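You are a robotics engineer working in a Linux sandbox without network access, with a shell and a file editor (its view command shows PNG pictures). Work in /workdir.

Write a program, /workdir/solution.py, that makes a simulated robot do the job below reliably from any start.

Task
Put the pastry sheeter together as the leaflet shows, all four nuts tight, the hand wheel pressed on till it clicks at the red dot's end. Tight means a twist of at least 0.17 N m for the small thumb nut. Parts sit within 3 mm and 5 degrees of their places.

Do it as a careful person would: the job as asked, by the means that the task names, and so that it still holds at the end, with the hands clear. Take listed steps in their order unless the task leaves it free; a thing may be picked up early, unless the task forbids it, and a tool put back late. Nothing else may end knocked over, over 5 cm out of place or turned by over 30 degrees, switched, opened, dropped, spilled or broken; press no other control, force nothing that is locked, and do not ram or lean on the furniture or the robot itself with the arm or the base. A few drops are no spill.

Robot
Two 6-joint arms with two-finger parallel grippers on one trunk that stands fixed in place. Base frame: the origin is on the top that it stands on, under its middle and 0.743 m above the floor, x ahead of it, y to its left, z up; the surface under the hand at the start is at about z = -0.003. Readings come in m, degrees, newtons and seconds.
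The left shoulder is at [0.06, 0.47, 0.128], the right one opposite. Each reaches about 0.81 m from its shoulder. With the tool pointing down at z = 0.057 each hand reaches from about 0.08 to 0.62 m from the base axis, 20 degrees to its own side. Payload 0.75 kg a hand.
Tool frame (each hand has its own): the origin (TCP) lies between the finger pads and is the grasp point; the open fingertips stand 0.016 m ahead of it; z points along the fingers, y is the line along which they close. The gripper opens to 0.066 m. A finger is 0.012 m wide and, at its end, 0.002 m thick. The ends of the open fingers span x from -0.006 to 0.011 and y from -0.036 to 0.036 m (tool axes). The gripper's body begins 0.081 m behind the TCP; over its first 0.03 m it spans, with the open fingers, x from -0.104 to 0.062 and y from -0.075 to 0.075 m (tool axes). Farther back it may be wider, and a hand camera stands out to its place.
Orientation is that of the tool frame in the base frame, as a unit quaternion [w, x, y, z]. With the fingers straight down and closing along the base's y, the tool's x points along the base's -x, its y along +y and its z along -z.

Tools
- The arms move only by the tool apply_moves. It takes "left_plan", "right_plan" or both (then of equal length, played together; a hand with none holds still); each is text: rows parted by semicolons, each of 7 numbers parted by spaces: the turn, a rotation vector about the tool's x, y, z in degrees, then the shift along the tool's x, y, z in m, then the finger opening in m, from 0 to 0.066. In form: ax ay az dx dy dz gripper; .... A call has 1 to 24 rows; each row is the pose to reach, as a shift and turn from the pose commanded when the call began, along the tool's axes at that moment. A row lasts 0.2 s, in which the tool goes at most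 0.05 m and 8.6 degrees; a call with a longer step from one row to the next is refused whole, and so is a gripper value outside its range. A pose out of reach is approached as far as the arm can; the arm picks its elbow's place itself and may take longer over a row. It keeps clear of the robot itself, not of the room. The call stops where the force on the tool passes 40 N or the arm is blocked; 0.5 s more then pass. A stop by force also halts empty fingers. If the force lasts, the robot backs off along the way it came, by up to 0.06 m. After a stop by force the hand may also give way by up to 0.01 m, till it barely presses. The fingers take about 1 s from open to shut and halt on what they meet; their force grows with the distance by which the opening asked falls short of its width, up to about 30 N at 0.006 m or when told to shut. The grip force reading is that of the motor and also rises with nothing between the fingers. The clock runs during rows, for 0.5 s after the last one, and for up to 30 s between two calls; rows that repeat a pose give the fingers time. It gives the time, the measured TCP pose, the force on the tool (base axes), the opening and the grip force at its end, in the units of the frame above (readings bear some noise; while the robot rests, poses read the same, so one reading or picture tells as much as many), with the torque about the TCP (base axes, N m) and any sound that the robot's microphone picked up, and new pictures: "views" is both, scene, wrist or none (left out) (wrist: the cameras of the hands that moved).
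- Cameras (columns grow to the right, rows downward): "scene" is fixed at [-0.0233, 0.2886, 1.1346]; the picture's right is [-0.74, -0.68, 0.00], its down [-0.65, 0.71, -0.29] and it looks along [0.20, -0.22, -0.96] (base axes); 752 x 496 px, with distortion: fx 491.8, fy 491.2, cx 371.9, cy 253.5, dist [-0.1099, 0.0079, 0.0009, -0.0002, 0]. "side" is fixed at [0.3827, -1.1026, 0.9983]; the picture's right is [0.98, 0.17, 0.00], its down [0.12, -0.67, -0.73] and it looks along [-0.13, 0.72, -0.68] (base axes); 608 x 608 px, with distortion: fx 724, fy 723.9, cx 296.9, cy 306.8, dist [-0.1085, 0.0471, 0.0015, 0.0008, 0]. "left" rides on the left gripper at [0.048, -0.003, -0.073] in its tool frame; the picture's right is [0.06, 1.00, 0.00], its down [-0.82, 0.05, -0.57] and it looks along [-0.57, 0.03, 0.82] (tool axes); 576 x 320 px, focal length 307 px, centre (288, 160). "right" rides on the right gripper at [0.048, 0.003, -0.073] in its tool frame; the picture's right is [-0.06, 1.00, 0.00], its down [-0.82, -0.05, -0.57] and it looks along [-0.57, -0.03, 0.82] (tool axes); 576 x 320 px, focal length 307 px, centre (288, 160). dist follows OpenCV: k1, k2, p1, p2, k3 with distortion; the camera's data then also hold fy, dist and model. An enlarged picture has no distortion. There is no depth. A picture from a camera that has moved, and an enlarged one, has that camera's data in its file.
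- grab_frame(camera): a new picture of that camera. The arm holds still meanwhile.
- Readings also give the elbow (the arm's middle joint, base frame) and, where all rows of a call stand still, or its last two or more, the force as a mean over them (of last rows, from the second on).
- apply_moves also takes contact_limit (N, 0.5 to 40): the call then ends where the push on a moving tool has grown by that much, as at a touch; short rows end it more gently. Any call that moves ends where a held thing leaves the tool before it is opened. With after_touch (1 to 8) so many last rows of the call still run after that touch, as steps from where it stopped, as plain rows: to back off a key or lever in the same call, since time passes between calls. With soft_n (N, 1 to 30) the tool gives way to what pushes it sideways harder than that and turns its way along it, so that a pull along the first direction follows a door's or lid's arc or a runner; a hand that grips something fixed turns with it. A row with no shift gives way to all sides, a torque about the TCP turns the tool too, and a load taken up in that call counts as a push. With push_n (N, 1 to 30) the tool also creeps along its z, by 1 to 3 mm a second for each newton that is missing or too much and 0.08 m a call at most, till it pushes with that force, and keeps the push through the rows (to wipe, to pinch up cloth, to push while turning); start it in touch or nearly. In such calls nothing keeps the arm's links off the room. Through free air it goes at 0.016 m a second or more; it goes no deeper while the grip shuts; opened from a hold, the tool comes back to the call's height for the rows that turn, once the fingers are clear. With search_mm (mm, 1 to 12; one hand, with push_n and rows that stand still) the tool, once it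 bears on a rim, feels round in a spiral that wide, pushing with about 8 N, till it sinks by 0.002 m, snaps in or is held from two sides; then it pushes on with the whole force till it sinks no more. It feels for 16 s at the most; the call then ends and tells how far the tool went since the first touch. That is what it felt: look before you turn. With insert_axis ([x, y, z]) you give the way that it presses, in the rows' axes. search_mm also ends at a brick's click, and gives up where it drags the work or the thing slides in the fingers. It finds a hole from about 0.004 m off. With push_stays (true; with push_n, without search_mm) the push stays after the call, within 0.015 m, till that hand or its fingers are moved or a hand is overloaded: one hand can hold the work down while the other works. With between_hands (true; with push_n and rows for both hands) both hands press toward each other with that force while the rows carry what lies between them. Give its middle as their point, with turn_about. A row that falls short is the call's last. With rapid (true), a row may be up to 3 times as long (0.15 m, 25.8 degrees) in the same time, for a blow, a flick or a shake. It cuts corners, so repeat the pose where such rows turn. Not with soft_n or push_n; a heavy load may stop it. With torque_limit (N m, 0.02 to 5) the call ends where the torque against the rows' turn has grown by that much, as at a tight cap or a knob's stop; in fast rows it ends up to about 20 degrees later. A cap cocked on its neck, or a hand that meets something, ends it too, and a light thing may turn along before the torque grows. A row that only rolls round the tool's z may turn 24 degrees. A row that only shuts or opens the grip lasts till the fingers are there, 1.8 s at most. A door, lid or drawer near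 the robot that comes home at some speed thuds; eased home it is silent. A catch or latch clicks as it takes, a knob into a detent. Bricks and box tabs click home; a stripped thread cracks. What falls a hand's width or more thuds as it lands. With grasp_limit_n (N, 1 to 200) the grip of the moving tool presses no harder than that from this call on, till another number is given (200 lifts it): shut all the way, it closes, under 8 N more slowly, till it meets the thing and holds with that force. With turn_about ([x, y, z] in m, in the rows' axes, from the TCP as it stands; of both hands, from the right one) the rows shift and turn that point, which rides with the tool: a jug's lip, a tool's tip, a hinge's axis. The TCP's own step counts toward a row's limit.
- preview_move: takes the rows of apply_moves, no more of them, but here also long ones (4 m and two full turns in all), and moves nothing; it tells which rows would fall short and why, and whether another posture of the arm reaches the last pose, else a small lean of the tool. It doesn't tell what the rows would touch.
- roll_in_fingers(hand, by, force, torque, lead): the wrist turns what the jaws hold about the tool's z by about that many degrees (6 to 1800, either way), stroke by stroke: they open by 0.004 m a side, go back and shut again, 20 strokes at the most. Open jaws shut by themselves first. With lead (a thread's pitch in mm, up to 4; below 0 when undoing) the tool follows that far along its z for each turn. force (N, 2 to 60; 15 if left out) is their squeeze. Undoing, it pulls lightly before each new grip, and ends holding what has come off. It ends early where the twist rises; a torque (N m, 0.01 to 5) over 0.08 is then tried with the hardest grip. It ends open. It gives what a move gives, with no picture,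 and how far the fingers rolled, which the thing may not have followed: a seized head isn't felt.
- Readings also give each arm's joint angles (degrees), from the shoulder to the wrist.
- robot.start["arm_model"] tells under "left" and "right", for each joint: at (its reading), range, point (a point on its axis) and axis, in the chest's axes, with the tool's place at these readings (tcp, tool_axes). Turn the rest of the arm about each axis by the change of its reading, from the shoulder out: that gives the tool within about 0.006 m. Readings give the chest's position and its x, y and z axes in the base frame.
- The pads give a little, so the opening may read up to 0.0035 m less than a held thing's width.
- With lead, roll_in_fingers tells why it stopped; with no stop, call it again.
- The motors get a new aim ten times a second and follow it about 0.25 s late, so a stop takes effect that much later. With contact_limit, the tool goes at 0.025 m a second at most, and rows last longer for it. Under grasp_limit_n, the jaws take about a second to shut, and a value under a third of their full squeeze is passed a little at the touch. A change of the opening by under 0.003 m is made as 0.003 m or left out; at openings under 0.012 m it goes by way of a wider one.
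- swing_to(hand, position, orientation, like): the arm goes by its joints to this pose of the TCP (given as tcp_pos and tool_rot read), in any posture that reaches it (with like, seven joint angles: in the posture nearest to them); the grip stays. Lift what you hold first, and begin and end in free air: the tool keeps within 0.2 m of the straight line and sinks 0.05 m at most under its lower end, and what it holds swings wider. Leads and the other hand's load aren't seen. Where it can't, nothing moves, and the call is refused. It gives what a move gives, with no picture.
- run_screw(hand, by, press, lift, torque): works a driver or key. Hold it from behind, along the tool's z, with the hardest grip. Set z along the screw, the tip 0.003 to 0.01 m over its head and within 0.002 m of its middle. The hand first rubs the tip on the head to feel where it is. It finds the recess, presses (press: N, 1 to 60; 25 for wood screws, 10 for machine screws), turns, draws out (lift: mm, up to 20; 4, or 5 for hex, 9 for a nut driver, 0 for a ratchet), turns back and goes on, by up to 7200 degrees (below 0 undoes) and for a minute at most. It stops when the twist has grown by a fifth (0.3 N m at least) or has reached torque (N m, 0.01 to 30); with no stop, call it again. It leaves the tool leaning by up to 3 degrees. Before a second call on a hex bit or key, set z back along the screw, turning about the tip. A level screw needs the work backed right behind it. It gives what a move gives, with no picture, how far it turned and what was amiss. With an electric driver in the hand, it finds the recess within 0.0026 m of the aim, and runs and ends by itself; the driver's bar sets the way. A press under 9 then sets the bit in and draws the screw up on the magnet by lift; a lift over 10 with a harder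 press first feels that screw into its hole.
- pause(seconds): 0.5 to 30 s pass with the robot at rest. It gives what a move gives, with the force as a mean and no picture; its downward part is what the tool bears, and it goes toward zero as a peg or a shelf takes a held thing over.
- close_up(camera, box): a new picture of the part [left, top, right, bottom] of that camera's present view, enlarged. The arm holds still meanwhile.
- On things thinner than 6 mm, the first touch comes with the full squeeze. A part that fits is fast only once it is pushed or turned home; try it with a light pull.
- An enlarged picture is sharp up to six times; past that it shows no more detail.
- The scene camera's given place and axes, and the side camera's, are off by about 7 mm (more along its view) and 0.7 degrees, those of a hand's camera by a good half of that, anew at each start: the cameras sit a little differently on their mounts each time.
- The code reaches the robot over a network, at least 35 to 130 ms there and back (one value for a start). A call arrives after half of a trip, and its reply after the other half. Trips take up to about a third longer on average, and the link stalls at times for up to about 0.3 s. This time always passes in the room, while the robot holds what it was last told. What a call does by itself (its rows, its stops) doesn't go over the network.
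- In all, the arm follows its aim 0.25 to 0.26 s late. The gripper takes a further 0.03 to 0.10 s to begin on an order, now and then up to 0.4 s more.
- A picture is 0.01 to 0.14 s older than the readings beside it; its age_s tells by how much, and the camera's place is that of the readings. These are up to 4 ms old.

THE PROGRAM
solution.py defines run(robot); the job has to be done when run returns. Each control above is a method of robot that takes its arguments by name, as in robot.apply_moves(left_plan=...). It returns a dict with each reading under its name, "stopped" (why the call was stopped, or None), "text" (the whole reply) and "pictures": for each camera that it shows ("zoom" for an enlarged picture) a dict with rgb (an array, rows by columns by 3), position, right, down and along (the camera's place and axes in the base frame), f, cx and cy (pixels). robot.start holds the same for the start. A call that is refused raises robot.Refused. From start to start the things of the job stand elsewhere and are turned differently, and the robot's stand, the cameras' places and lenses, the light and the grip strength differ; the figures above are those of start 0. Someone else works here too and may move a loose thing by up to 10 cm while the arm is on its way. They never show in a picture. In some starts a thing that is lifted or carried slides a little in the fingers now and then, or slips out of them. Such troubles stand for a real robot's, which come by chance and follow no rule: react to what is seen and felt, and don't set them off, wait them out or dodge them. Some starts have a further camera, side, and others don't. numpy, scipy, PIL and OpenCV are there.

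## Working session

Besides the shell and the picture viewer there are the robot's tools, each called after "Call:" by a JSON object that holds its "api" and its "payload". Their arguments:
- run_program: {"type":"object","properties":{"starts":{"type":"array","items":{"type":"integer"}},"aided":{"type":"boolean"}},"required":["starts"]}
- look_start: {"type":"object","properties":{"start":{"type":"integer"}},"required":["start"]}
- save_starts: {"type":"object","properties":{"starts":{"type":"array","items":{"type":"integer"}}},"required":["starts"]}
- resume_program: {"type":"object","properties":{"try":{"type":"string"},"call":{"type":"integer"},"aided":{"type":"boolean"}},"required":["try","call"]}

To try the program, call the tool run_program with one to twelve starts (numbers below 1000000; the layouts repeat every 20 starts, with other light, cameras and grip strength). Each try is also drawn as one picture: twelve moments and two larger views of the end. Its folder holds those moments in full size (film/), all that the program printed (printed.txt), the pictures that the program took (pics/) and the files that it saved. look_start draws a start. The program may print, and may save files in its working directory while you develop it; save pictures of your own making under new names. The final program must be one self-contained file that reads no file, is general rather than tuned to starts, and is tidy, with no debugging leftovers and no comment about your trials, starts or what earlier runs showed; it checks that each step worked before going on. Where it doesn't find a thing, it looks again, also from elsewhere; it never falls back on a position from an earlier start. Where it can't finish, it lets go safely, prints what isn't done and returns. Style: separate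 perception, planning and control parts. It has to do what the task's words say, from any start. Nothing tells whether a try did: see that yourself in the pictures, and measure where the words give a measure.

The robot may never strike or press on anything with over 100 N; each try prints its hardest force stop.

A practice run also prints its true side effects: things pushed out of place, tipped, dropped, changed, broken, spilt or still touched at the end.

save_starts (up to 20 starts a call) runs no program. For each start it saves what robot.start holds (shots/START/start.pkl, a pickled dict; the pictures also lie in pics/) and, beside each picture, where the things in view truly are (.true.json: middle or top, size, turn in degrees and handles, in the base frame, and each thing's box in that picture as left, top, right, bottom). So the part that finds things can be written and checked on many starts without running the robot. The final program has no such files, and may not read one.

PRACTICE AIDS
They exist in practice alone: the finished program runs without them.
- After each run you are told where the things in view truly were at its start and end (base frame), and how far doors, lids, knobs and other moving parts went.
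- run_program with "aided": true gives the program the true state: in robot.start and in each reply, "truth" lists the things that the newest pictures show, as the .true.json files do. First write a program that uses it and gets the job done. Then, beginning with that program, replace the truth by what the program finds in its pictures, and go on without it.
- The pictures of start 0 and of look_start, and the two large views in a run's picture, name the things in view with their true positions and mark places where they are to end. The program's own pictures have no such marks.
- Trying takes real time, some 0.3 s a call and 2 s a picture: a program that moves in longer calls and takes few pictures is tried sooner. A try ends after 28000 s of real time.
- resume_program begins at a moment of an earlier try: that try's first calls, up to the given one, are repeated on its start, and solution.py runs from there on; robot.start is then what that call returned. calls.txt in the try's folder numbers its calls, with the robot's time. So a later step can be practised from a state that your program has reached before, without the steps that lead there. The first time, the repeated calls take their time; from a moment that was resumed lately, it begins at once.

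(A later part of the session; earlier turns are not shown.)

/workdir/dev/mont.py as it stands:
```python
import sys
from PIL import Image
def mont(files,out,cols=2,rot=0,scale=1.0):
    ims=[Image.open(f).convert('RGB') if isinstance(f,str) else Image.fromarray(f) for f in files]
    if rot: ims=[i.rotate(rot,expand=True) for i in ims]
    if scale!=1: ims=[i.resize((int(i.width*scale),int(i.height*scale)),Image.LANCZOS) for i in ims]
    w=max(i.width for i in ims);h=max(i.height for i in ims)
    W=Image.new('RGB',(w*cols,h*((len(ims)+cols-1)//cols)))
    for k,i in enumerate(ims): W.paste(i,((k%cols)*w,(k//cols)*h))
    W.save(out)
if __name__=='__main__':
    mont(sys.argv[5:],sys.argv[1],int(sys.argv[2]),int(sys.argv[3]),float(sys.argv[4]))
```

```bash
cd /workdir && cat src/i_hand.py src/k_job.py dev/z_debug.py dev/x_go.py dev/mk.sh dev/lg.sh
```

```text
UNITS = np.array([DEG] * 3 + [MM] * 3)


class Handler:
    """One arm at work on parts, steered by its camera."""

    def __init__(self, arm, other, eyes):
        self.arm, self.hand, self.other, self.eyes, self.world = arm, arm.hand, other, eyes, eyes.world
        self.frame = self.world.frame.where     # by this arm's reckoning
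        self.watch = None

    def pick(self, thing, grip):
        arm = self.arm
        arm.set_fingers(wider(grip.width))
        arm.travel(Room(self.world), backed_off(self.hand, thing.where @ grip.tool, 0.04))
        seen = self.sight(thing)
        for back, play, tries in ((0.035, 2.0, 2), (0.012, 2.5, 2), (0, 1.1, 4)):
            for _ in range(tries):
                arm.move(backed_off(self.hand, seen @ grip.tool, back), pace=0.01)
                seen = self.sight(thing, seen)
                if gap(arm.tool, backed_off(self.hand, seen @ grip.tool, back))[0] < play * MM:
                    break
        hold = grip.squared(inverse(arm.tool) @ seen)
        arm.set_fingers(0.0)
        if not max(grip.width - 5 * MM, 0.3 * MM) < arm.width < grip.width + 3 * MM:
            arm.set_fingers(wider(grip.width))
            raise Setback(f"the fingers did not close on the {thing.kind} as they should")
        self.world.loose.remove(thing)
        arm.held, arm.grip, arm.hold = thing, grip, hold
        arm.move(raised(self.hand, arm.tool, 0.03), pace=0.008)
        self.eyes.sight_held(arm, self.eyes.hand_picture(arm))

    def sight(self, thing, last=None):
        seen = self.eyes.sight(self.arm, thing, last)
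        if seen is None:
            self.world.loose.remove(thing)
            raise Setback(f"the {thing.kind} is not where it was")
        return seen

    def let_go(self, by):
        arm, thing = self.arm, self.arm.held
        arm.set_fingers(wider(arm.width, by + 2 * MM))
        arm.held = None
        return thing

    def set_down(self, spot):
        arm = self.arm
        arm.travel(Room(self.world), raised(self.hand, spot @ inverse(arm.hold), 0.025))
        self.eyes.sight_held(arm, self.eyes.hand_picture(arm))
        arm.settle(shift(5 * MM * EZ) @ spot @ inverse(arm.hold))
        arm.move(shift(-2 * MM * EZ) @ spot @ inverse(arm.hold), pace=0.002, touching=True)
        where = levelled(arm.tool @ arm.hold, spot)
        thing = self.let_go(14 * MM)
        thing.where = where
        self.world.loose.append(thing)
        arm.move(backed_off(self.hand, arm.tool, 0.04))

    def post_watch(self, way, play):
        """Brings the other hand to where it sees the held part well at these poses in the frame."""
        arm, world = self.arm, self.world
        poses = [world.frame.where @ T for T in way]
        room = Room(world, more=[body for T in poses for body in arm.bodies(T @ inverse(arm.hold))], margin=0.01)
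        picture = self.eyes.hand_picture(arm)
        where = arm.tool @ arm.hold
        own = Drawing(picture, [(arm.held.shape, SAME)], where, fingers_in(picture, arm)).firmness(where)
        known = np.linalg.inv(np.linalg.inv(own + np.linalg.inv(spread(3, 3))) + spread(0.7, 0.5))
        tool = lookout(room, self.other, picture, arm.held.shape, poses, UNITS * play, known)
        if tool is None:
            raise Setback("the other hand finds no place to watch from")
        self.other.travel(Room(world, more=arm.bodies()), tool)
        self.watch = Watch(self.eyes, self.other)

    def in_the_way(self):
        return [(hand_at(self.arm.width), inverse(self.frame) @ self.arm.tool, 1.5 * MM)]

    def measure(self):
        """Where the held part is in the frame, by both hands' cameras."""
        arm, picture = self.arm, self.eyes.hand_picture(self.arm)
        held = self.eyes.sight_held(arm, picture, [(shape, self.frame @ T, 0.5 * MM) for shape, T in self.world.assembly()])
        frame = self.eyes.sight_frame(arm, [picture], self.frame)
        own = inverse(frame.where) @ held.where
        unsure = held.covariance + spread(0.7, 0.3)
        doubt = unsure + carried(inverse(own), frame.covariance)
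        where = self.watch.find(arm.held.shape, own, doubt, self.in_the_way()).where
        arm.hold = arm.hold @ from_step(unsure @ np.linalg.solve(doubt, to_step(inverse(own) @ where)))
        self.frame = arm.tool @ arm.hold @ inverse(where)
        return where

    def bring(self, goal, **options):
        """Moves the held part to a pose in the frame; gives by how much it is off."""
        self.arm.move(self.frame @ goal @ inverse(self.arm.hold), **options)
        return to_step(inverse(goal) @ self.measure()) / UNITS

    def steer(self, goal, play, tries=8):
        for index in range(tries):
            if (np.abs(self.bring(goal, pace=0.01)) < np.multiply(play, 1 + 0.1 * index)).all():
                return

    def seat(self, carry):
        arm, part, kit = self.arm, PARTS[carry.thing.kind], self.world.kit
        way = [carry.seat @ kit.sized(T) for T in part.way]
        end = carry.seat @ pose(part.way[-1][:3, :3], carry.drop * EZ)
        self.post_watch([way[0], way[-1]], part.play)
        arm.travel(Room(self.world, more=self.other.bodies()), self.world.frame.where @ way[0] @ inverse(arm.hold))
        self.measure()
        for goal in way[:-1]:
            self.steer(goal, np.multiply(part.play, 1.5) + 0.5, 3)
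        length = gap(way[-1], end)[0]
        for _ in range(6):
            self.steer(way[-1], part.play)
            for far in (*np.arange(0.007, length - 0.003, 0.015), length):
                error = self.bring(between(way[-1], end, far / length), pace=0.004, touching=True)
                if error[5] > 2:
                    break
            else:
                break
        else:
            raise Setback(f"the {carry.thing.kind} does not go in")
        thing = self.let_go(5 * MM)
        arm.move(raised(self.hand, arm.tool, length + 0.015), pace=0.01)
        arm.set_fingers(WIDEST)
        thing.where = self.watch.find(thing.shape, carry.seat, spread(1.5, (1, 1.5, 2)), self.in_the_way()).where
        self.world.seated.append(thing)


# =============================================================================
# The job
# =============================================================================

def parking_pose(hand):
    return shift((0.22, -0.47 * MIRROR[hand], 0.25)) @ turn(EY, 180)


class Job:
    def __init__(self, robot):
        self.robot, self.world = robot, World()
        self.arms = {hand: Arm(robot, hand) for hand in HANDS}
        self.eyes = Eyes(robot, self.world, self.arms)

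    def park(self, arm, room=None):
        if gap(arm.tool, parking_pose(arm.hand))[0] > 0.05:
            arm.travel(room or Room(self.world, more=self.arms[OTHER[arm.hand]].bodies()), parking_pose(arm.hand))

    def calibrate(self):
        """Looks at the frame from several postures of each arm."""
        world, eyes = self.world, self.eyes
        for arm in self.arms.values():
            wide = eyes.hand_picture(arm)
            tips = [moved(arm.tool, corners[corners[:, 2] > 0]) for corners in fingertips(round(arm.width / MM)).corners]
            arm.mount = true_mount([eyes.close_to(arm, wide, tip, 50) for tip in tips], arm.mount, arm.width)
        for hand in sorted(HANDS, key=lambda hand: MIRROR[hand] * self.arms[hand].tool[1, 3]):
            self.arms[hand].swing(parking_pose(hand))
        overview = eyes.find_frame()
        calibration = Calibration(world.kit, world.frame.where, overview)
        room = Room(world, margin=0.025)
        room.level += 0.08
        target = moved(world.frame.where, world.frame.shape.middle)
        for arm in self.arms.values():
            postures = [joints_for(arm.hand, T) for distance in (0.32, 0.24)
                        for T in viewpoints(room, arm.hand, arm.mount, target, [distance])]
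            for joints in spread_out(postures, 7):
                arm.travel(room, forward(arm.hand, joints))
                calibration.add(arm, eyes.whole(arm.hand, SAME))
            self.park(arm, room)
        calibration.finish(world, self.arms)
        return calibration

    def aloft(self):
        """The room for a hand that keeps above whatever may lie on the table."""
        room = Room(self.world, margin=0.005)
        room.level += 0.06
        return room

    def use(self, hand):
        for other in self.arms.values():
            if other.hand != hand:
                self.park(other)
        return self.arms[hand]

    def look_at(self, point, distances, count=2):
        """Brings a hand's camera to bear on a point, from another side each time."""
        room = self.aloft()
        options = [(posture_cost(hand, T), hand, T) for hand, arm in self.arms.items()
                   for T in itertools.islice(viewpoints(room, hand, arm.mount, point, distances), 25)]
        used = []
        for _ in range(count if options else 0):
            _, hand, tool = min(options, key=lambda option: option[0] + sum(
                np.divide(gap(self.arms[option[1]].tool, option[2]), (1, 200)))
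                + sum(max(0, 3 - gap(T, option[2])[1] / 20) for T in used))
            used.append(tool)
            self.use(hand).travel(room, tool)
            yield self.arms[hand]

    def inspect(self, things):
        first = things[0]
        distances = 0.2 + first.shape.radius * np.array([0.6, 0.6]) + (0, 0.06)
        middle = np.mean([moved(thing.where, thing.shape.middle) for thing in things], 0)
        return any(self.eyes.identify(arm, things) > 0.25 for arm in self.look_at(middle, distances))

    def missing(self, kind):
        return len(PARTS[kind].seats) - sum(thing.kind == kind for thing in self.world.loose + self.world.seated)

    def take_stock(self):
        """Finds the parts that are not accounted for, the most striking kinds first."""
        world, eyes = self.world, self.eyes
        for arm in self.arms.values():
            self.park(arm)
        search = eyes.overview()
        eyes.true_up("scene", search)
        if world.leaflet:
            world.leaflet.where = search.grounded(eyes.corrections["scene"] @ world.leaflet.where, SAME)
        for shape, where, _ in world.bodies():
            search.rule_out(shape, where)
        for kind in ("white roller", "board", "pan", "guard", "wheel", "blue block", "nut", "brass bearing",
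                     "black bearing", "bar", "steel roller"):
            count = self.missing(kind)
            for things in itertools.islice(eyes.candidates(search, kind, count, False), count and count + 2):
                if self.inspect(things):
                    for thing in things:
                        (world.stands if thing.kind in STANDS else world.loose).append(thing)
                        search.rule_out(thing.shape, thing.where)
                if not self.missing(kind):
                    break
        return search

    def fit(self, kind, seat):
        for _ in range(8):
            try:
                if self.advance(kind, seat):
                    return
            except Setback as setback:
                self.recover(setback)
        raise Setback(f"the {kind} could not be fitted")

    def recover(self, setback):
        if any(arm.held for arm in self.arms.values()):
            raise setback

    def advance(self, kind, seat):
        """Carries a part once; tells whether it is in its seat now."""
        if self.missing(kind):
            self.take_stock()
        carry = next_carry(self.world, [thing for thing in self.world.loose if thing.kind == kind], seat)
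        if carry is None:
            raise Setback(f"no hand can bring a {kind} to its place")
        handler = Handler(self.use(carry.hand), self.arms[OTHER[carry.hand]], self.eyes)
        carry.thing.where = carry.start
        handler.pick(carry.thing, carry.grip)
        if carry.spot is None:
            handler.seat(carry)
        else:
            handler.set_down(carry.spot)
        return carry.spot is None


# ---------------------------------------------------------------- debug harness
import pickle, time, os, traceback, base64, zlib
np.set_printoptions(precision=2, suppress=True, linewidth=200)
class D: f=None; calls=0; n=0; t=0; truth=None; pics=True; depth=0; raw=True
def show(T):
    s=to_step(T); return np.r_[s[:3]/DEG, s[3:]/MM]
def log(*a):
    if D.f is None: D.f=open('log.txt','w')
    print(f'[{D.calls} {D.t:.0f}s]',*a,file=D.f,flush=True)
class Spy:
    def __init__(s,robot): s.r=robot; s.start=robot.start; s.Refused=robot.Refused; D.truth=robot.start.get('truth')
    def __getattr__(s,n):
        def call(**k):
            try: r=getattr(s.r,n)(**k)
            except s.r.Refused as e: log('REFUSED',n,e); raise
            D.calls+=1; D.t=r.get('time_s',D.t)
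            if r.get('truth'): D.truth=r['truth']
            extra=[l for l in r['text'].split('\n') if l.strip() and not l.startswith(('time_s','left_','right_','chest','truth')) and 'joints allow' not in l]
            if n not in ('grab_frame','close_up') and (extra or r['stopped']): log('   >',n,' | '.join(extra)[:400])
            return r
        return call
def overlay(pic, groups, screens=(), up=2):
    im = cv2.resize(pic.rgb, None, fx=up, fy=up, interpolation=cv2.INTER_CUBIC)
    for members, where in groups:
        p,t,rim = visible_edges(pic, members, where, screens)
        px,n = drawn(pic, where, p, t)
        for a,b,r in zip(px,n,rim):
            d=b[::-1]*(1,-1)*0.8
            cv2.line(im, tuple(((a*up-0.5-d)*16).astype(int)), tuple(((a*up-0.5+d)*16).astype(int)), (255,0,255) if r else (0,255,255), 1, cv2.LINE_AA, 4)
    return im
def save(name,im): cv2.imwrite(name+'.jpg',im[...,::-1],[cv2.IMWRITE_JPEG_QUALITY,85])
_shape_of,_hand_shape,_fingertips=shape_of,hand_shape,fingertips
def _tag(fn,name):
    def g(*a):
        s=fn(*a); s.tag=(name,tuple(x if isinstance(x,(str,int)) else float(x) for x in a)); return s
    return g
shape_of,hand_shape,fingertips=_tag(_shape_of,'shape_of'),_tag(_hand_shape,'hand_shape'),_tag(_fingertips,'fingertips')
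def pic_data(p):
    c=p.camera; return dict(png=cv2.imencode('.jpg',p.rgb,[cv2.IMWRITE_JPEG_QUALITY,98,cv2.IMWRITE_JPEG_SAMPLING_FACTOR,cv2.IMWRITE_JPEG_SAMPLING_FACTOR_444])[1].tobytes(),f=p.f,cx=p.centre[0],cy=p.centre[1],right=c[:3,0],down=c[:3,1],along=c[:3,2],position=c[:3,3])
finger_shape=_tag(finger_shape,'finger_shape')
_locate=locate
def locate(pictures,members,prior,covariance,screens=(),*a,**k):
    fit=_locate(pictures,members,prior,covariance,screens,*a,**k); D.n+=1
    tag=lambda s:getattr(s,'tag',None)
    log(f'   fit#{D.n} {tag(members[0][0])[1][0]} s={fit.score:.2f}/{fit.closure:.2f} n={fit.count} st={fit.strain:.1f}',show(inverse(prior)@fit.where))
    with open('fits.pkl','ab') as f:
        pickle.dump(dict(n=D.n,pics=[pic_data(p) for p in pictures],members=[(tag(s),T) for s,T in members],prior=prior,cov=covariance,screens=[(tag(s),T,g) for s,T,g in screens if tag(s)],where=fit.where,score=fit.score,truth=D.truth),f)
    return fit
def trace(cls,name,fmt):
    fn=getattr(cls,name)
    def g(*a,**k):
        r=fn(*a,**k); log(fmt(r,*a,**k)); return r
    setattr(cls,name,g)
trace(Eyes,'identify',lambda r,s,arm,things,*a:f' IDENT {things[0].kind} {r:.2f} {things[0].where[:2,3]*1000}')
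def _setback(s,m): Exception.__init__(s,m); log('SETBACK',m)
Setback.__init__=_setback
def lean(T): return angle_between(T[:3,2],-EZ)
trace(Handler,'bring',lambda r,s,goal,**k:f'  bring z={goal[2,3]/MM:.0f} err {r} F {s.arm.force.round(0)} slip {show(s.arm.hold@s.arm.grip.tool).round(1)}')
trace(Handler,'pick',lambda r,s,t,g:f' PICKED {t.kind} w={s.arm.width/MM:.1f}/{g.width/MM:.1f} off {show(s.arm.hold@g.tool).round(1)}')
trace(Handler,'seat',lambda r,s,c:f' SEATED {c.thing.kind} {show(inverse(c.seat)@c.thing.where).round(1)}')
_next_carry=next_carry
def next_carry(world,*a,**k):
    t=time.process_time(); c=_next_carry(world,*a,**k)
    log('PLAN',c and f'{c.thing.kind} {c.hand} cost {c.cost:.1f} lean {lean(c.start@c.grip.tool):.0f} drop {c.drop/MM:.0f} '+('' if c.spot is None else f'spot {c.spot[:2,3]}'),'%.1fs'%(time.process_time()-t)); return c
def world_state(w):
    th=lambda t:t and (t.kind,t.shape.tag,t.where,t.doubt)
    return dict(level=w.level,scale=w.kit.scale,frame=th(w.frame),leaflet=th(w.leaflet),**{n:[th(t) for t in getattr(w,n)] for n in ('loose','stands','seated')})
def world_from(s,w):
    th=lambda t:t and Thing(t[0],shape_of(*t[1][1]),t[2],t[3])
    w.level=s['level']; w.kit=Kit(s['scale']); w.frame=th(s['frame']); w.leaflet=th(s['leaflet'])
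    for n in ('loose','stands','seated'): setattr(w,n,[th(t) for t in s[n]])
    return w
ARM_KEYS='offsets flex mount aim aim_known opening'.split()
def checkpoint(job,label):
    st=dict(world=world_state(job.world),corr=job.eyes.corrections,arms={h:({k:getattr(a,k) for k in ARM_KEYS},a.lag.__dict__) for h,a in job.arms.items()})
    job.robot.apply_moves(left_plan=f'0 0 0 0 0 0 {job.arms["left"].opening}',views='both') if False else job.robot.pause(seconds=0.5)
    with open('states.pkl','ab') as f: pickle.dump((D.calls,label,st),f)
    log('CHECKPOINT',D.calls,label)
def restore(robot,blob):
    calls,label,st=pickle.loads(zlib.decompress(base64.b64decode(blob)))
    fake=dict(rgb=np.zeros((8,8,3)),f=1,cx=0,cy=0,right=EX,down=EY,along=EZ,position=EX)
    robot.start=dict(robot.start,pictures={k:fake for k in ('left','right',*st['corr'])})
    job=Job(robot); world_from(st['world'],job.world); job.eyes.corrections=st['corr']; D.calls=calls
    for h,(a,l) in st['arms'].items(): job.arms[h].__dict__.update(a); job.arms[h].lag.__dict__.update(l)
    return job
def true_frame(th):
    f=[t for t in th if 'frame' in t['name']][0]
    nom={'sheeter frame':499,'flour pan':207,'steel drive roller':288.3,'white upper roller':268.3,'feed board':226.1,'finger guard':195.2}
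    k=sum(sum(t['size']) for t in th if t['name'] in nom)/sum(nom[t['name']] for t in th if t['name'] in nom)*1000
    return shift([*f['centre'][:2],f['foot_top_z'][0]])@turn(EZ,f['yaw']),k
def run(robot):
    robot=Spy(robot)
    try:
        if BLOB: job=restore(robot,BLOB)
        else:
            job=Job(robot); job.calibrate(); S=job.take_stock(); save('plan',overlay(S.view,[([(s,SAME)],T) for s,T,_ in job.world.bodies()],up=1)); checkpoint(job,'survey')
        w=job.world
        steps=[(kind,w.kit.sized(seat)) for kind,part in PARTS.items() for seat in part.seats]
        for kind,seat in steps[len(w.seated):14]:
            job.fit(kind,seat); checkpoint(job,f'{len(w.seated)} {kind}')
    except Exception: log(traceback.format_exc())
#!/bin/bash
# usage: mk.sh [tail [run.start checkpoint-prefix]]   builds solution.py
cd /workdir; if [ -z "$1" ]; then cat src/[a-y]_*.py > solution.py; else cat src/[a-y]_*.py dev/z_debug.py dev/x_$1.py > solution.py
python3 - "$2" "$3" <<'P' >> solution.py
import sys,pickle,glob,base64,zlib
if not sys.argv[1]: print('BLOB=None'); sys.exit()
a,_,b=sys.argv[1].partition('.'); d=sorted(glob.glob(f'runs/{int(a):03d}_start{b or "*"}'))[0]; f=open(d+'/states.pkl','rb')
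while True:
    s=pickle.load(f)
    if s[1].split()[0]==sys.argv[2]: break
print('BLOB=',base64.b64encode(zlib.compress(pickle.dumps(s)))); print('resume',d,s[0],file=sys.stderr)
P
fi; python3 -m py_compile solution.py && wc -l solution.py
#!/bin/bash
# lg.sh [run] : compact log
d=$(ls -d /workdir/runs/${1:-*}* | tail -1); echo $d; grep -v "fit#\|^    [ ~^a-z]\|^$\|CHECKPOINT\|IDENT" $d/log.txt | tr -s ' ' | sed 's/\[ /[/g; s/ \]/]/g' | cut -c1-190
```

View /workdir/start0/pics/000_side.png

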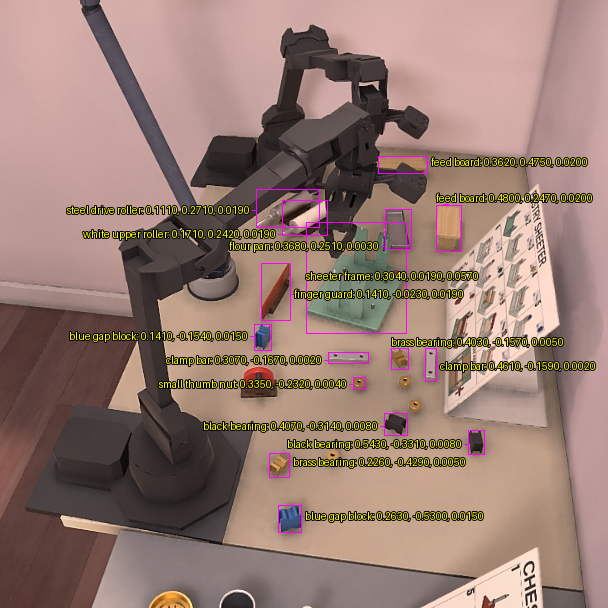

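```bash
cd /workdir && dev/lg.sh 017 | tail -60; cat dev/lib.py dev/vf.py dev/t14.py; ls runs
```

```text
/workdir/runs/017_start20
[116 0s] PLAN pan left cost 2.2 lean 0 drop 0 0.3s
[120 165s] SETBACK the pan is not where it was
[134 175s] PLAN pan left cost 2.2 lean 0 drop 0 0.2s
[154 192s] PICKED pan w=42.0/42.8 off [0.7 -0.8 0.1 1.4 -0.8 0.3]
[164 203s] bring z=127 err [-0.05 0.04 -0.35 -1.12 -1.36 0.39] F [-3. 4. -2.] slip [-0.8 -0. 1. -3.8 -0.3 3.2]
[167 206s] bring z=53 err [0.83 -0.26 0.67 1.31 -0.05 -1.58] F [0. 0. 1.] slip [-1.3 0.1 0.4 -3.8 -0.9 3.2]
[170 208s] bring z=17 err [1.23 -0.4 0.18 1.29 0.08 -1.71] F [0. -1. 0.] slip [-2.3 -0.2 -0. -2.7 -1. 3.3]
[173 209s] bring z=17 err [0.43 1.29 -1.44 3.6 0.11 -0.14] F [2. -4. -1.] slip [-2.8 1.2 1.4 -5.4 -1. 3.]
[176 210s] bring z=17 err [-0.82 -2.85 3.11 -5. -0.97 -0.19] F [-2. 4. -0.] slip [-2.1 -1.8 -1.4 -0.2 -1. 3.3]
[179 212s] bring z=17 err [0.01 1.54 -1.09 1.23 -0.88 1.07] F [2. -5. -1.] slip [-2.2 -0.4 -0.5 -1.8 -1. 3.2]
[182 213s] bring z=17 err [-0.35 -0. -0.33 0.38 -0.33 0.22] F [-1. 3. -0.] slip [-2.1 -0.3 -0.2 -2.3 -0.9 3.]
[185 214s] bring z=11 err [0.48 -1.91 0.7 0.09 0.19 -0.72] F [-1. 2. 3.] slip [-2.6 -2. -0.7 -0.8 -1. 4.]
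[189 218s] SEATED pan [0.5 -2.1 2. 0.8 -0.9 -1.6]
[190 220s] PLAN brass bearing right cost 1.5 lean 0 drop 1 0.5s
[204 238s] PICKED brass bearing w=17.5/17.8 off [0.1 1.2 -0.1 -0.3 -0.1 0.4]
[214 249s] bring z=125 err [-0.27 -0.17 0.26 0.73 -0.5 0.41] F [2. 2. 1.] slip [-0. 0.1 0. 0.5 -0.1 -0.4]
[217 251s] bring z=105 err [0.52 -0.08 0.02 1.01 0.03 0.03] F [1. 1. 0.] slip [0.1 -0.5 -0. 0.7 -0.1 -0.6]
[220 252s] bring z=105 err [0.03 0.19 0.08 0.84 -1.48 -0.26] F [2. 3. -1.] slip [-0.2 -0.5 -0. 0.6 -0. -0.6]
[223 254s] bring z=105 err [-0.12 -0.34 -0.01 1.06 -0.59 -0.7] F [3. 5. 1.] slip [0. -0.5 0.1 0.6 -0.1 -0.5]
[226 255s] bring z=105 err [-0.26 0.16 0.16 0.14 -0.31 1.41] F [-1. -3. -2.] slip [-0.2 -0.2 -0.1 0.6 -0.1 -0.6]
[229 257s] bring z=98 err [0.14 -0.08 -0.05 0.44 -0.51 0.71] F [-1. -0. 2.] slip [-0.1 -0.4 -0.1 0.6 -0.1 -0.5]
[232 259s] bring z=83 err [-0.36 -0.08 0.1 0.41 -0.44 -0.35] F [1. -1. 1.] slip [-0. -0.1 -0.2 0.4 -0. -0.5]
[235 261s] bring z=68 err [-0.27 0.03 -0.02 0.33 0.04 -0.67] F [-0. -1. 0.] slip [0.2 0.2 -0.2 0.5 0.1 -0.7]
[238 263s] bring z=53 err [0.69 -0.17 -0.24 0.35 -0.21 -1.29] F [0. -1. 2.] slip [0.4 -0.3 -0.2 0.8 0.1 -1.1]
[241 265s] bring z=38 err [0.56 -0.07 -0.25 0.18 -0.01 -1.15] F [-0. -1. 1.] slip [0.6 -0.9 0.2 1. 0.4 -0.9]
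[244 267s] bring z=27 err [0.45 -0.25 -0.36 0.21 -0.08 -0.78] F [1. 0. 1.] slip [0.8 -1.1 0.6 1. 0.3 -0.8]
[248 272s] SEATED brass bearing [0.4 -0. 0.1 0.3 -0.2 0.3]
[249 274s] PLAN brass bearing right cost 2.4 lean 0 drop 0 spot [0.09 0.08] 1.2s
[263 296s] PICKED brass bearing w=17.5/17.8 off [0.1 0.7 -0. -0.7 -0.1 0.8]
[273 312s] PLAN brass bearing left cost 1.5 lean 0 drop 1 0.2s
[286 330s] PICKED brass bearing w=17.5/17.8 off [-0.1 0.1 0. -0.7 0.1 0.4]
[288 335s] > apply_moves right hand out of reach, approached as far as the arm can: row 18 (row 18: the arm would meet the other arm; short by 0.005 m and 0.0 degrees)
[290 335s] SETBACK there is no free way for the arm
[290 335s] Traceback (most recent call last):
 File "solution.py", line 2290, in run
 File "solution.py", line 2167, in fit
 File "solution.py", line 2172, in recover
 File "solution.py", line 2164, in fit
 File "solution.py", line 2185, in advance
 File "solution.py", line 2242, in g
 File "solution.py", line 2039, in seat
 File "solution.py", line 1923, in travel
<run_path>.Setback: there is no free way for the arm
import glob, pickle, json, sys, time, os
for _f in sorted(glob.glob('/workdir/src/[a-y]_*.py')):
    exec(compile(open(_f).read(), _f, 'exec'))
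from PIL import Image
sys.path.insert(0,'/workdir/dev')
from mont import mont
np.set_printoptions(precision=2, suppress=True, linewidth=170)
def overlay(pic, groups, screens=(), up=2, img=None):
    im = cv2.resize(pic.rgb, None, fx=up, fy=up, interpolation=cv2.INTER_CUBIC) if img is None else img
    for members, where in groups:
        p,t,rim = visible_edges(pic, members, where, screens)
        px,n = drawn(pic, where, p, t)
        for a,b,r in zip(px,n,rim):
            d=b[::-1]*(1,-1)*0.8
            cv2.line(im, tuple(((a*up-0.5-d)*16).astype(int)), tuple(((a*up-0.5+d)*16).astype(int)), (255,0,255) if r else (0,255,255), 1, cv2.LINE_AA, 4)
    return im
def show(T): 
    s=to_step(T); return np.r_[s[:3]/DEG, s[3:]/MM]
def load(f): return Picture(pickle.load(open(f,'rb')))
def readlog(run):
    out=[]
    with open(f'/workdir/runs/{run}/log.pkl','rb') as f:
        while True:
            try: out.append(pickle.load(f))
            except EOFError: break
    return out
def rtcp(r,h):
    q=r[h+'_tool_rot']; return pose(Rotation.from_quat([q[1],q[2],q[3],q[0]]).as_matrix(),r[h+'_tcp_pos'])
def truth(s): return json.load(open(f'/workdir/shots/{s%20}/pics/000_scene.true.json'))['things']
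def true_frame(th):
    f=[t for t in th if 'frame' in t['name']][0]
    nom={'sheeter frame':499,'flour pan':207,'steel drive roller':288.3,'white upper roller':268.3,'feed board':226.1,'finger guard':195.2}
    k=sum(sum(t['size']) for t in th if t['name'] in nom)/sum(nom[t['name']] for t in th if t['name'] in nom)*1000
    return shift([*f['centre'][:2],f['foot_top_z'][0]])@turn(EZ,f['yaw']),k
I4=np.eye(4)
def refine_shape(make,params,views,free=None,iters=4,reach=4,cov=None,verbose=True,damp=0.5):
    """views: [picture, where, k, screens]; joint fit of shape params (mm) and per-view poses"""
    from scipy.spatial import cKDTree
    names=free or list(params); cov=spread(5,10) if cov is None else cov
    for it in range(iters):
        H=np.eye(len(names))*damp; g=np.zeros(len(names)); cache={}; sc=[]
        for v in views:
            pic,where,k,scr=v[:4]
            if k not in cache: cache[k]=[make(k,**params)]+[make(k,**{**params,n:params[n]+0.02}) for n in names]
            shs=cache[k]; M=[(shs[0],I4)]
            f=fit_edges([pic],M,v[4] if len(v)>4 else where,cov,scr,where,reaches=(reach,2)); where=v[1]=f.where; sc.append(f.score)
            m=EdgeMatches(pic,M,where,scr,reach*2); r,w,J=m.residuals(where,max(0.7,reach/(1+it)/1.5)); w=w*np.where(m.rim,1,.5)
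            eye=moved(inverse(where),pic.camera[:3,3]); P=[]
            for s in shs[1:]:
                pts=s.outline(eye)[0]; d,i=cKDTree(pts).query(m.points)
                P.append(((pts[i]-m.points)*J[:,3:]).sum(1)/0.02*(d<0.1*MM))
            P=np.array(P).T
            A=(J.T*w)@J+np.linalg.inv(cov); B=(J.T*w)@P
            H+=(P.T*w)@P-B.T@np.linalg.solve(A,B); g+=(P.T*w)@r-B.T@np.linalg.solve(A,(J.T*w)@r)
        d=np.linalg.solve(H,g)
        for n,x in zip(names,d): params[n]+=float(np.clip(x,-1.5,1.5))
        if verbose and it in (0,iters-1): print('score %.3f'%np.mean(sc),' '.join(f'{n}={params[n]:.2f}({s:.2f})' for n,s in zip(names,np.sqrt(np.diag(np.linalg.inv(H))))))
    return params
def survey_of(run):
    o=pickle.load(open(f'/workdir/runs/{run}/survey.pkl','rb'))
    return [Picture(o['scene']['pictures']['scene'])]+[Picture(t['pictures']['zoom']) for t in o['tiles']],o
NAMES={'sheeter frame':'frame','flour pan':'pan','brass bearing':'brass bearing','blue gap block':'blue block','black bearing':'black bearing','steel drive roller':'steel roller','white upper roller':'white roller','clamp bar':'bar','feed board':'board','finger guard':'guard','small thumb nut':'nut'}
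def true_poses(th):
    W,k=true_frame(th); out=[]
    for t in th:
        n=t['name']
        if n not in NAMES: continue
        T=shift([*t['centre'][:2],t['foot_top_z'][0] if 'roller' not in n else t['centre'][2]])@turn(EZ,t['yaw']-(90 if 'roller' in n else 0))
        if 'steel' in n: T=T@shift([-0.01*k,0,0])
        out.append((NAMES[n],T))
    return out,round(k,3)
def stream(path):
    out=[]
    with open(path,'rb') as f:
        while True:
            try: out.append(pickle.load(f))
            except EOFError: return out
def rundir(r):
    a,_,b=str(r).partition('.'); return sorted(glob.glob(f'/workdir/runs/{int(a):03d}_start{b or "*"}'))[0]
def thaw(r):
    sh=lambda t: globals()[t[0]](*t[1])
    r=dict(r); r['pics']=[Picture(dict(p,rgb=cv2.imdecode(np.frombuffer(p['png'],np.uint8),1))) for p in r['pics']]
    r['members']=[(sh(t),T) for t,T in r['members']]; r['screens']=[(sh(t),T,g) for t,T,g in r['screens']]; return r
def fits_of(run): return {r['n']:r for r in stream(rundir(run)+'/fits.pkl')}
def world_from(s,w):
    th=lambda t:t and Thing(t[0],shape_of(*t[1][1]),t[2],t[3])
    w.level=s['level']; w.kit=Kit(s['scale']); w.frame=th(s['frame']); w.leaflet=th(s['leaflet'])
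    for n in ('loose','stands','seated'): setattr(w,n,[th(t) for t in s[n]])
    return w
"""vf.py run n[p|r] ... : montage of fits (p: prior, r: raw) -> dev/m.png"""
exec(open('/workdir/dev/lib.py').read())
ims=[]
for a in sys.argv[1:]:
    if ':' in a: F=fits_of(a[:-1]); continue
    r=thaw(F[int(a.rstrip('prw'))]); p=r['pics'][-1 if 'w' in a else 0]
    im=np.ascontiguousarray(overlay(p,[] if 'r' in a else [(r['members'],r['prior' if 'p' in a else 'where'])],r['screens'])[::-1,::-1])
    if im.shape[1]!=1152: im=cv2.resize(im,None,fx=640/im.shape[0],fy=640/im.shape[0],interpolation=cv2.INTER_AREA)
    cv2.putText(im,f"{a} {r['score']:.2f}",(8,34),0,1.1,(255,255,0),2); ims.append(im)
n=len(ims); mont(ims,'/workdir/dev/m.png',1 if n==1 else 2 if n<=4 else 3,0,.85 if n==1 else .6 if n<=4 else .45)
exec(open('/workdir/dev/lib.py').read())
def world_of(s):
    th=truth(s); tp,k=true_poses(th); w=World(); w.kit=Kit(k)
    for kind,T in tp:
        t=Thing(kind,w.kit.shape(kind),T,2.)
        if kind=='frame': w.frame=t; w.level=T[2,3]
        else: w.loose.append(t)
    return w
for s in map(int,sys.argv[1:]):
    w=world_of(s); out=[]
    for kind,part in PARTS.items():
        for seat in part.seats[:1] if kind=='nut' else part.seats:
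            seat=w.kit.sized(seat); th=[t for t in w.loose if t.kind==kind]
            if not th: continue
            for _ in range(3):
                t=time.time(); c=next_carry(w,th,seat)
                out.append(kind[:3]+(':NONE' if c is None else f":{c.hand[0]}{c.cost:.1f}/{angle_between((c.start@c.grip.tool)[:3,2],-EZ):.0f}"+('' if c.spot is None else 'T')+(f'd{c.drop/MM:.0f}' if c.drop>.002 else ''))+(f'({time.time()-t:.0f}s)' if time.time()-t>2 else ''))
                if c is None or c.spot is None: break
                c.thing.where=c.spot
            x=c.thing if c else th[0]; w.loose.remove(x); x.where=seat; w.seated.append(x)
    print(s,' '.join(out),flush=True)
002_start0
003_start0
004_start0
005_start0
006_start0
006_start10
006_start3
007_start0
008_start0
009_start0
010_start20
010_start21
010_start22
010_start23
011_start20
012_start20
012_start21
012_start22
012_start23
012_start24
012_start25
013_start20
013_start22
013_start23
013_start25
014_start20
015_start20
016_start20
017_start20
```

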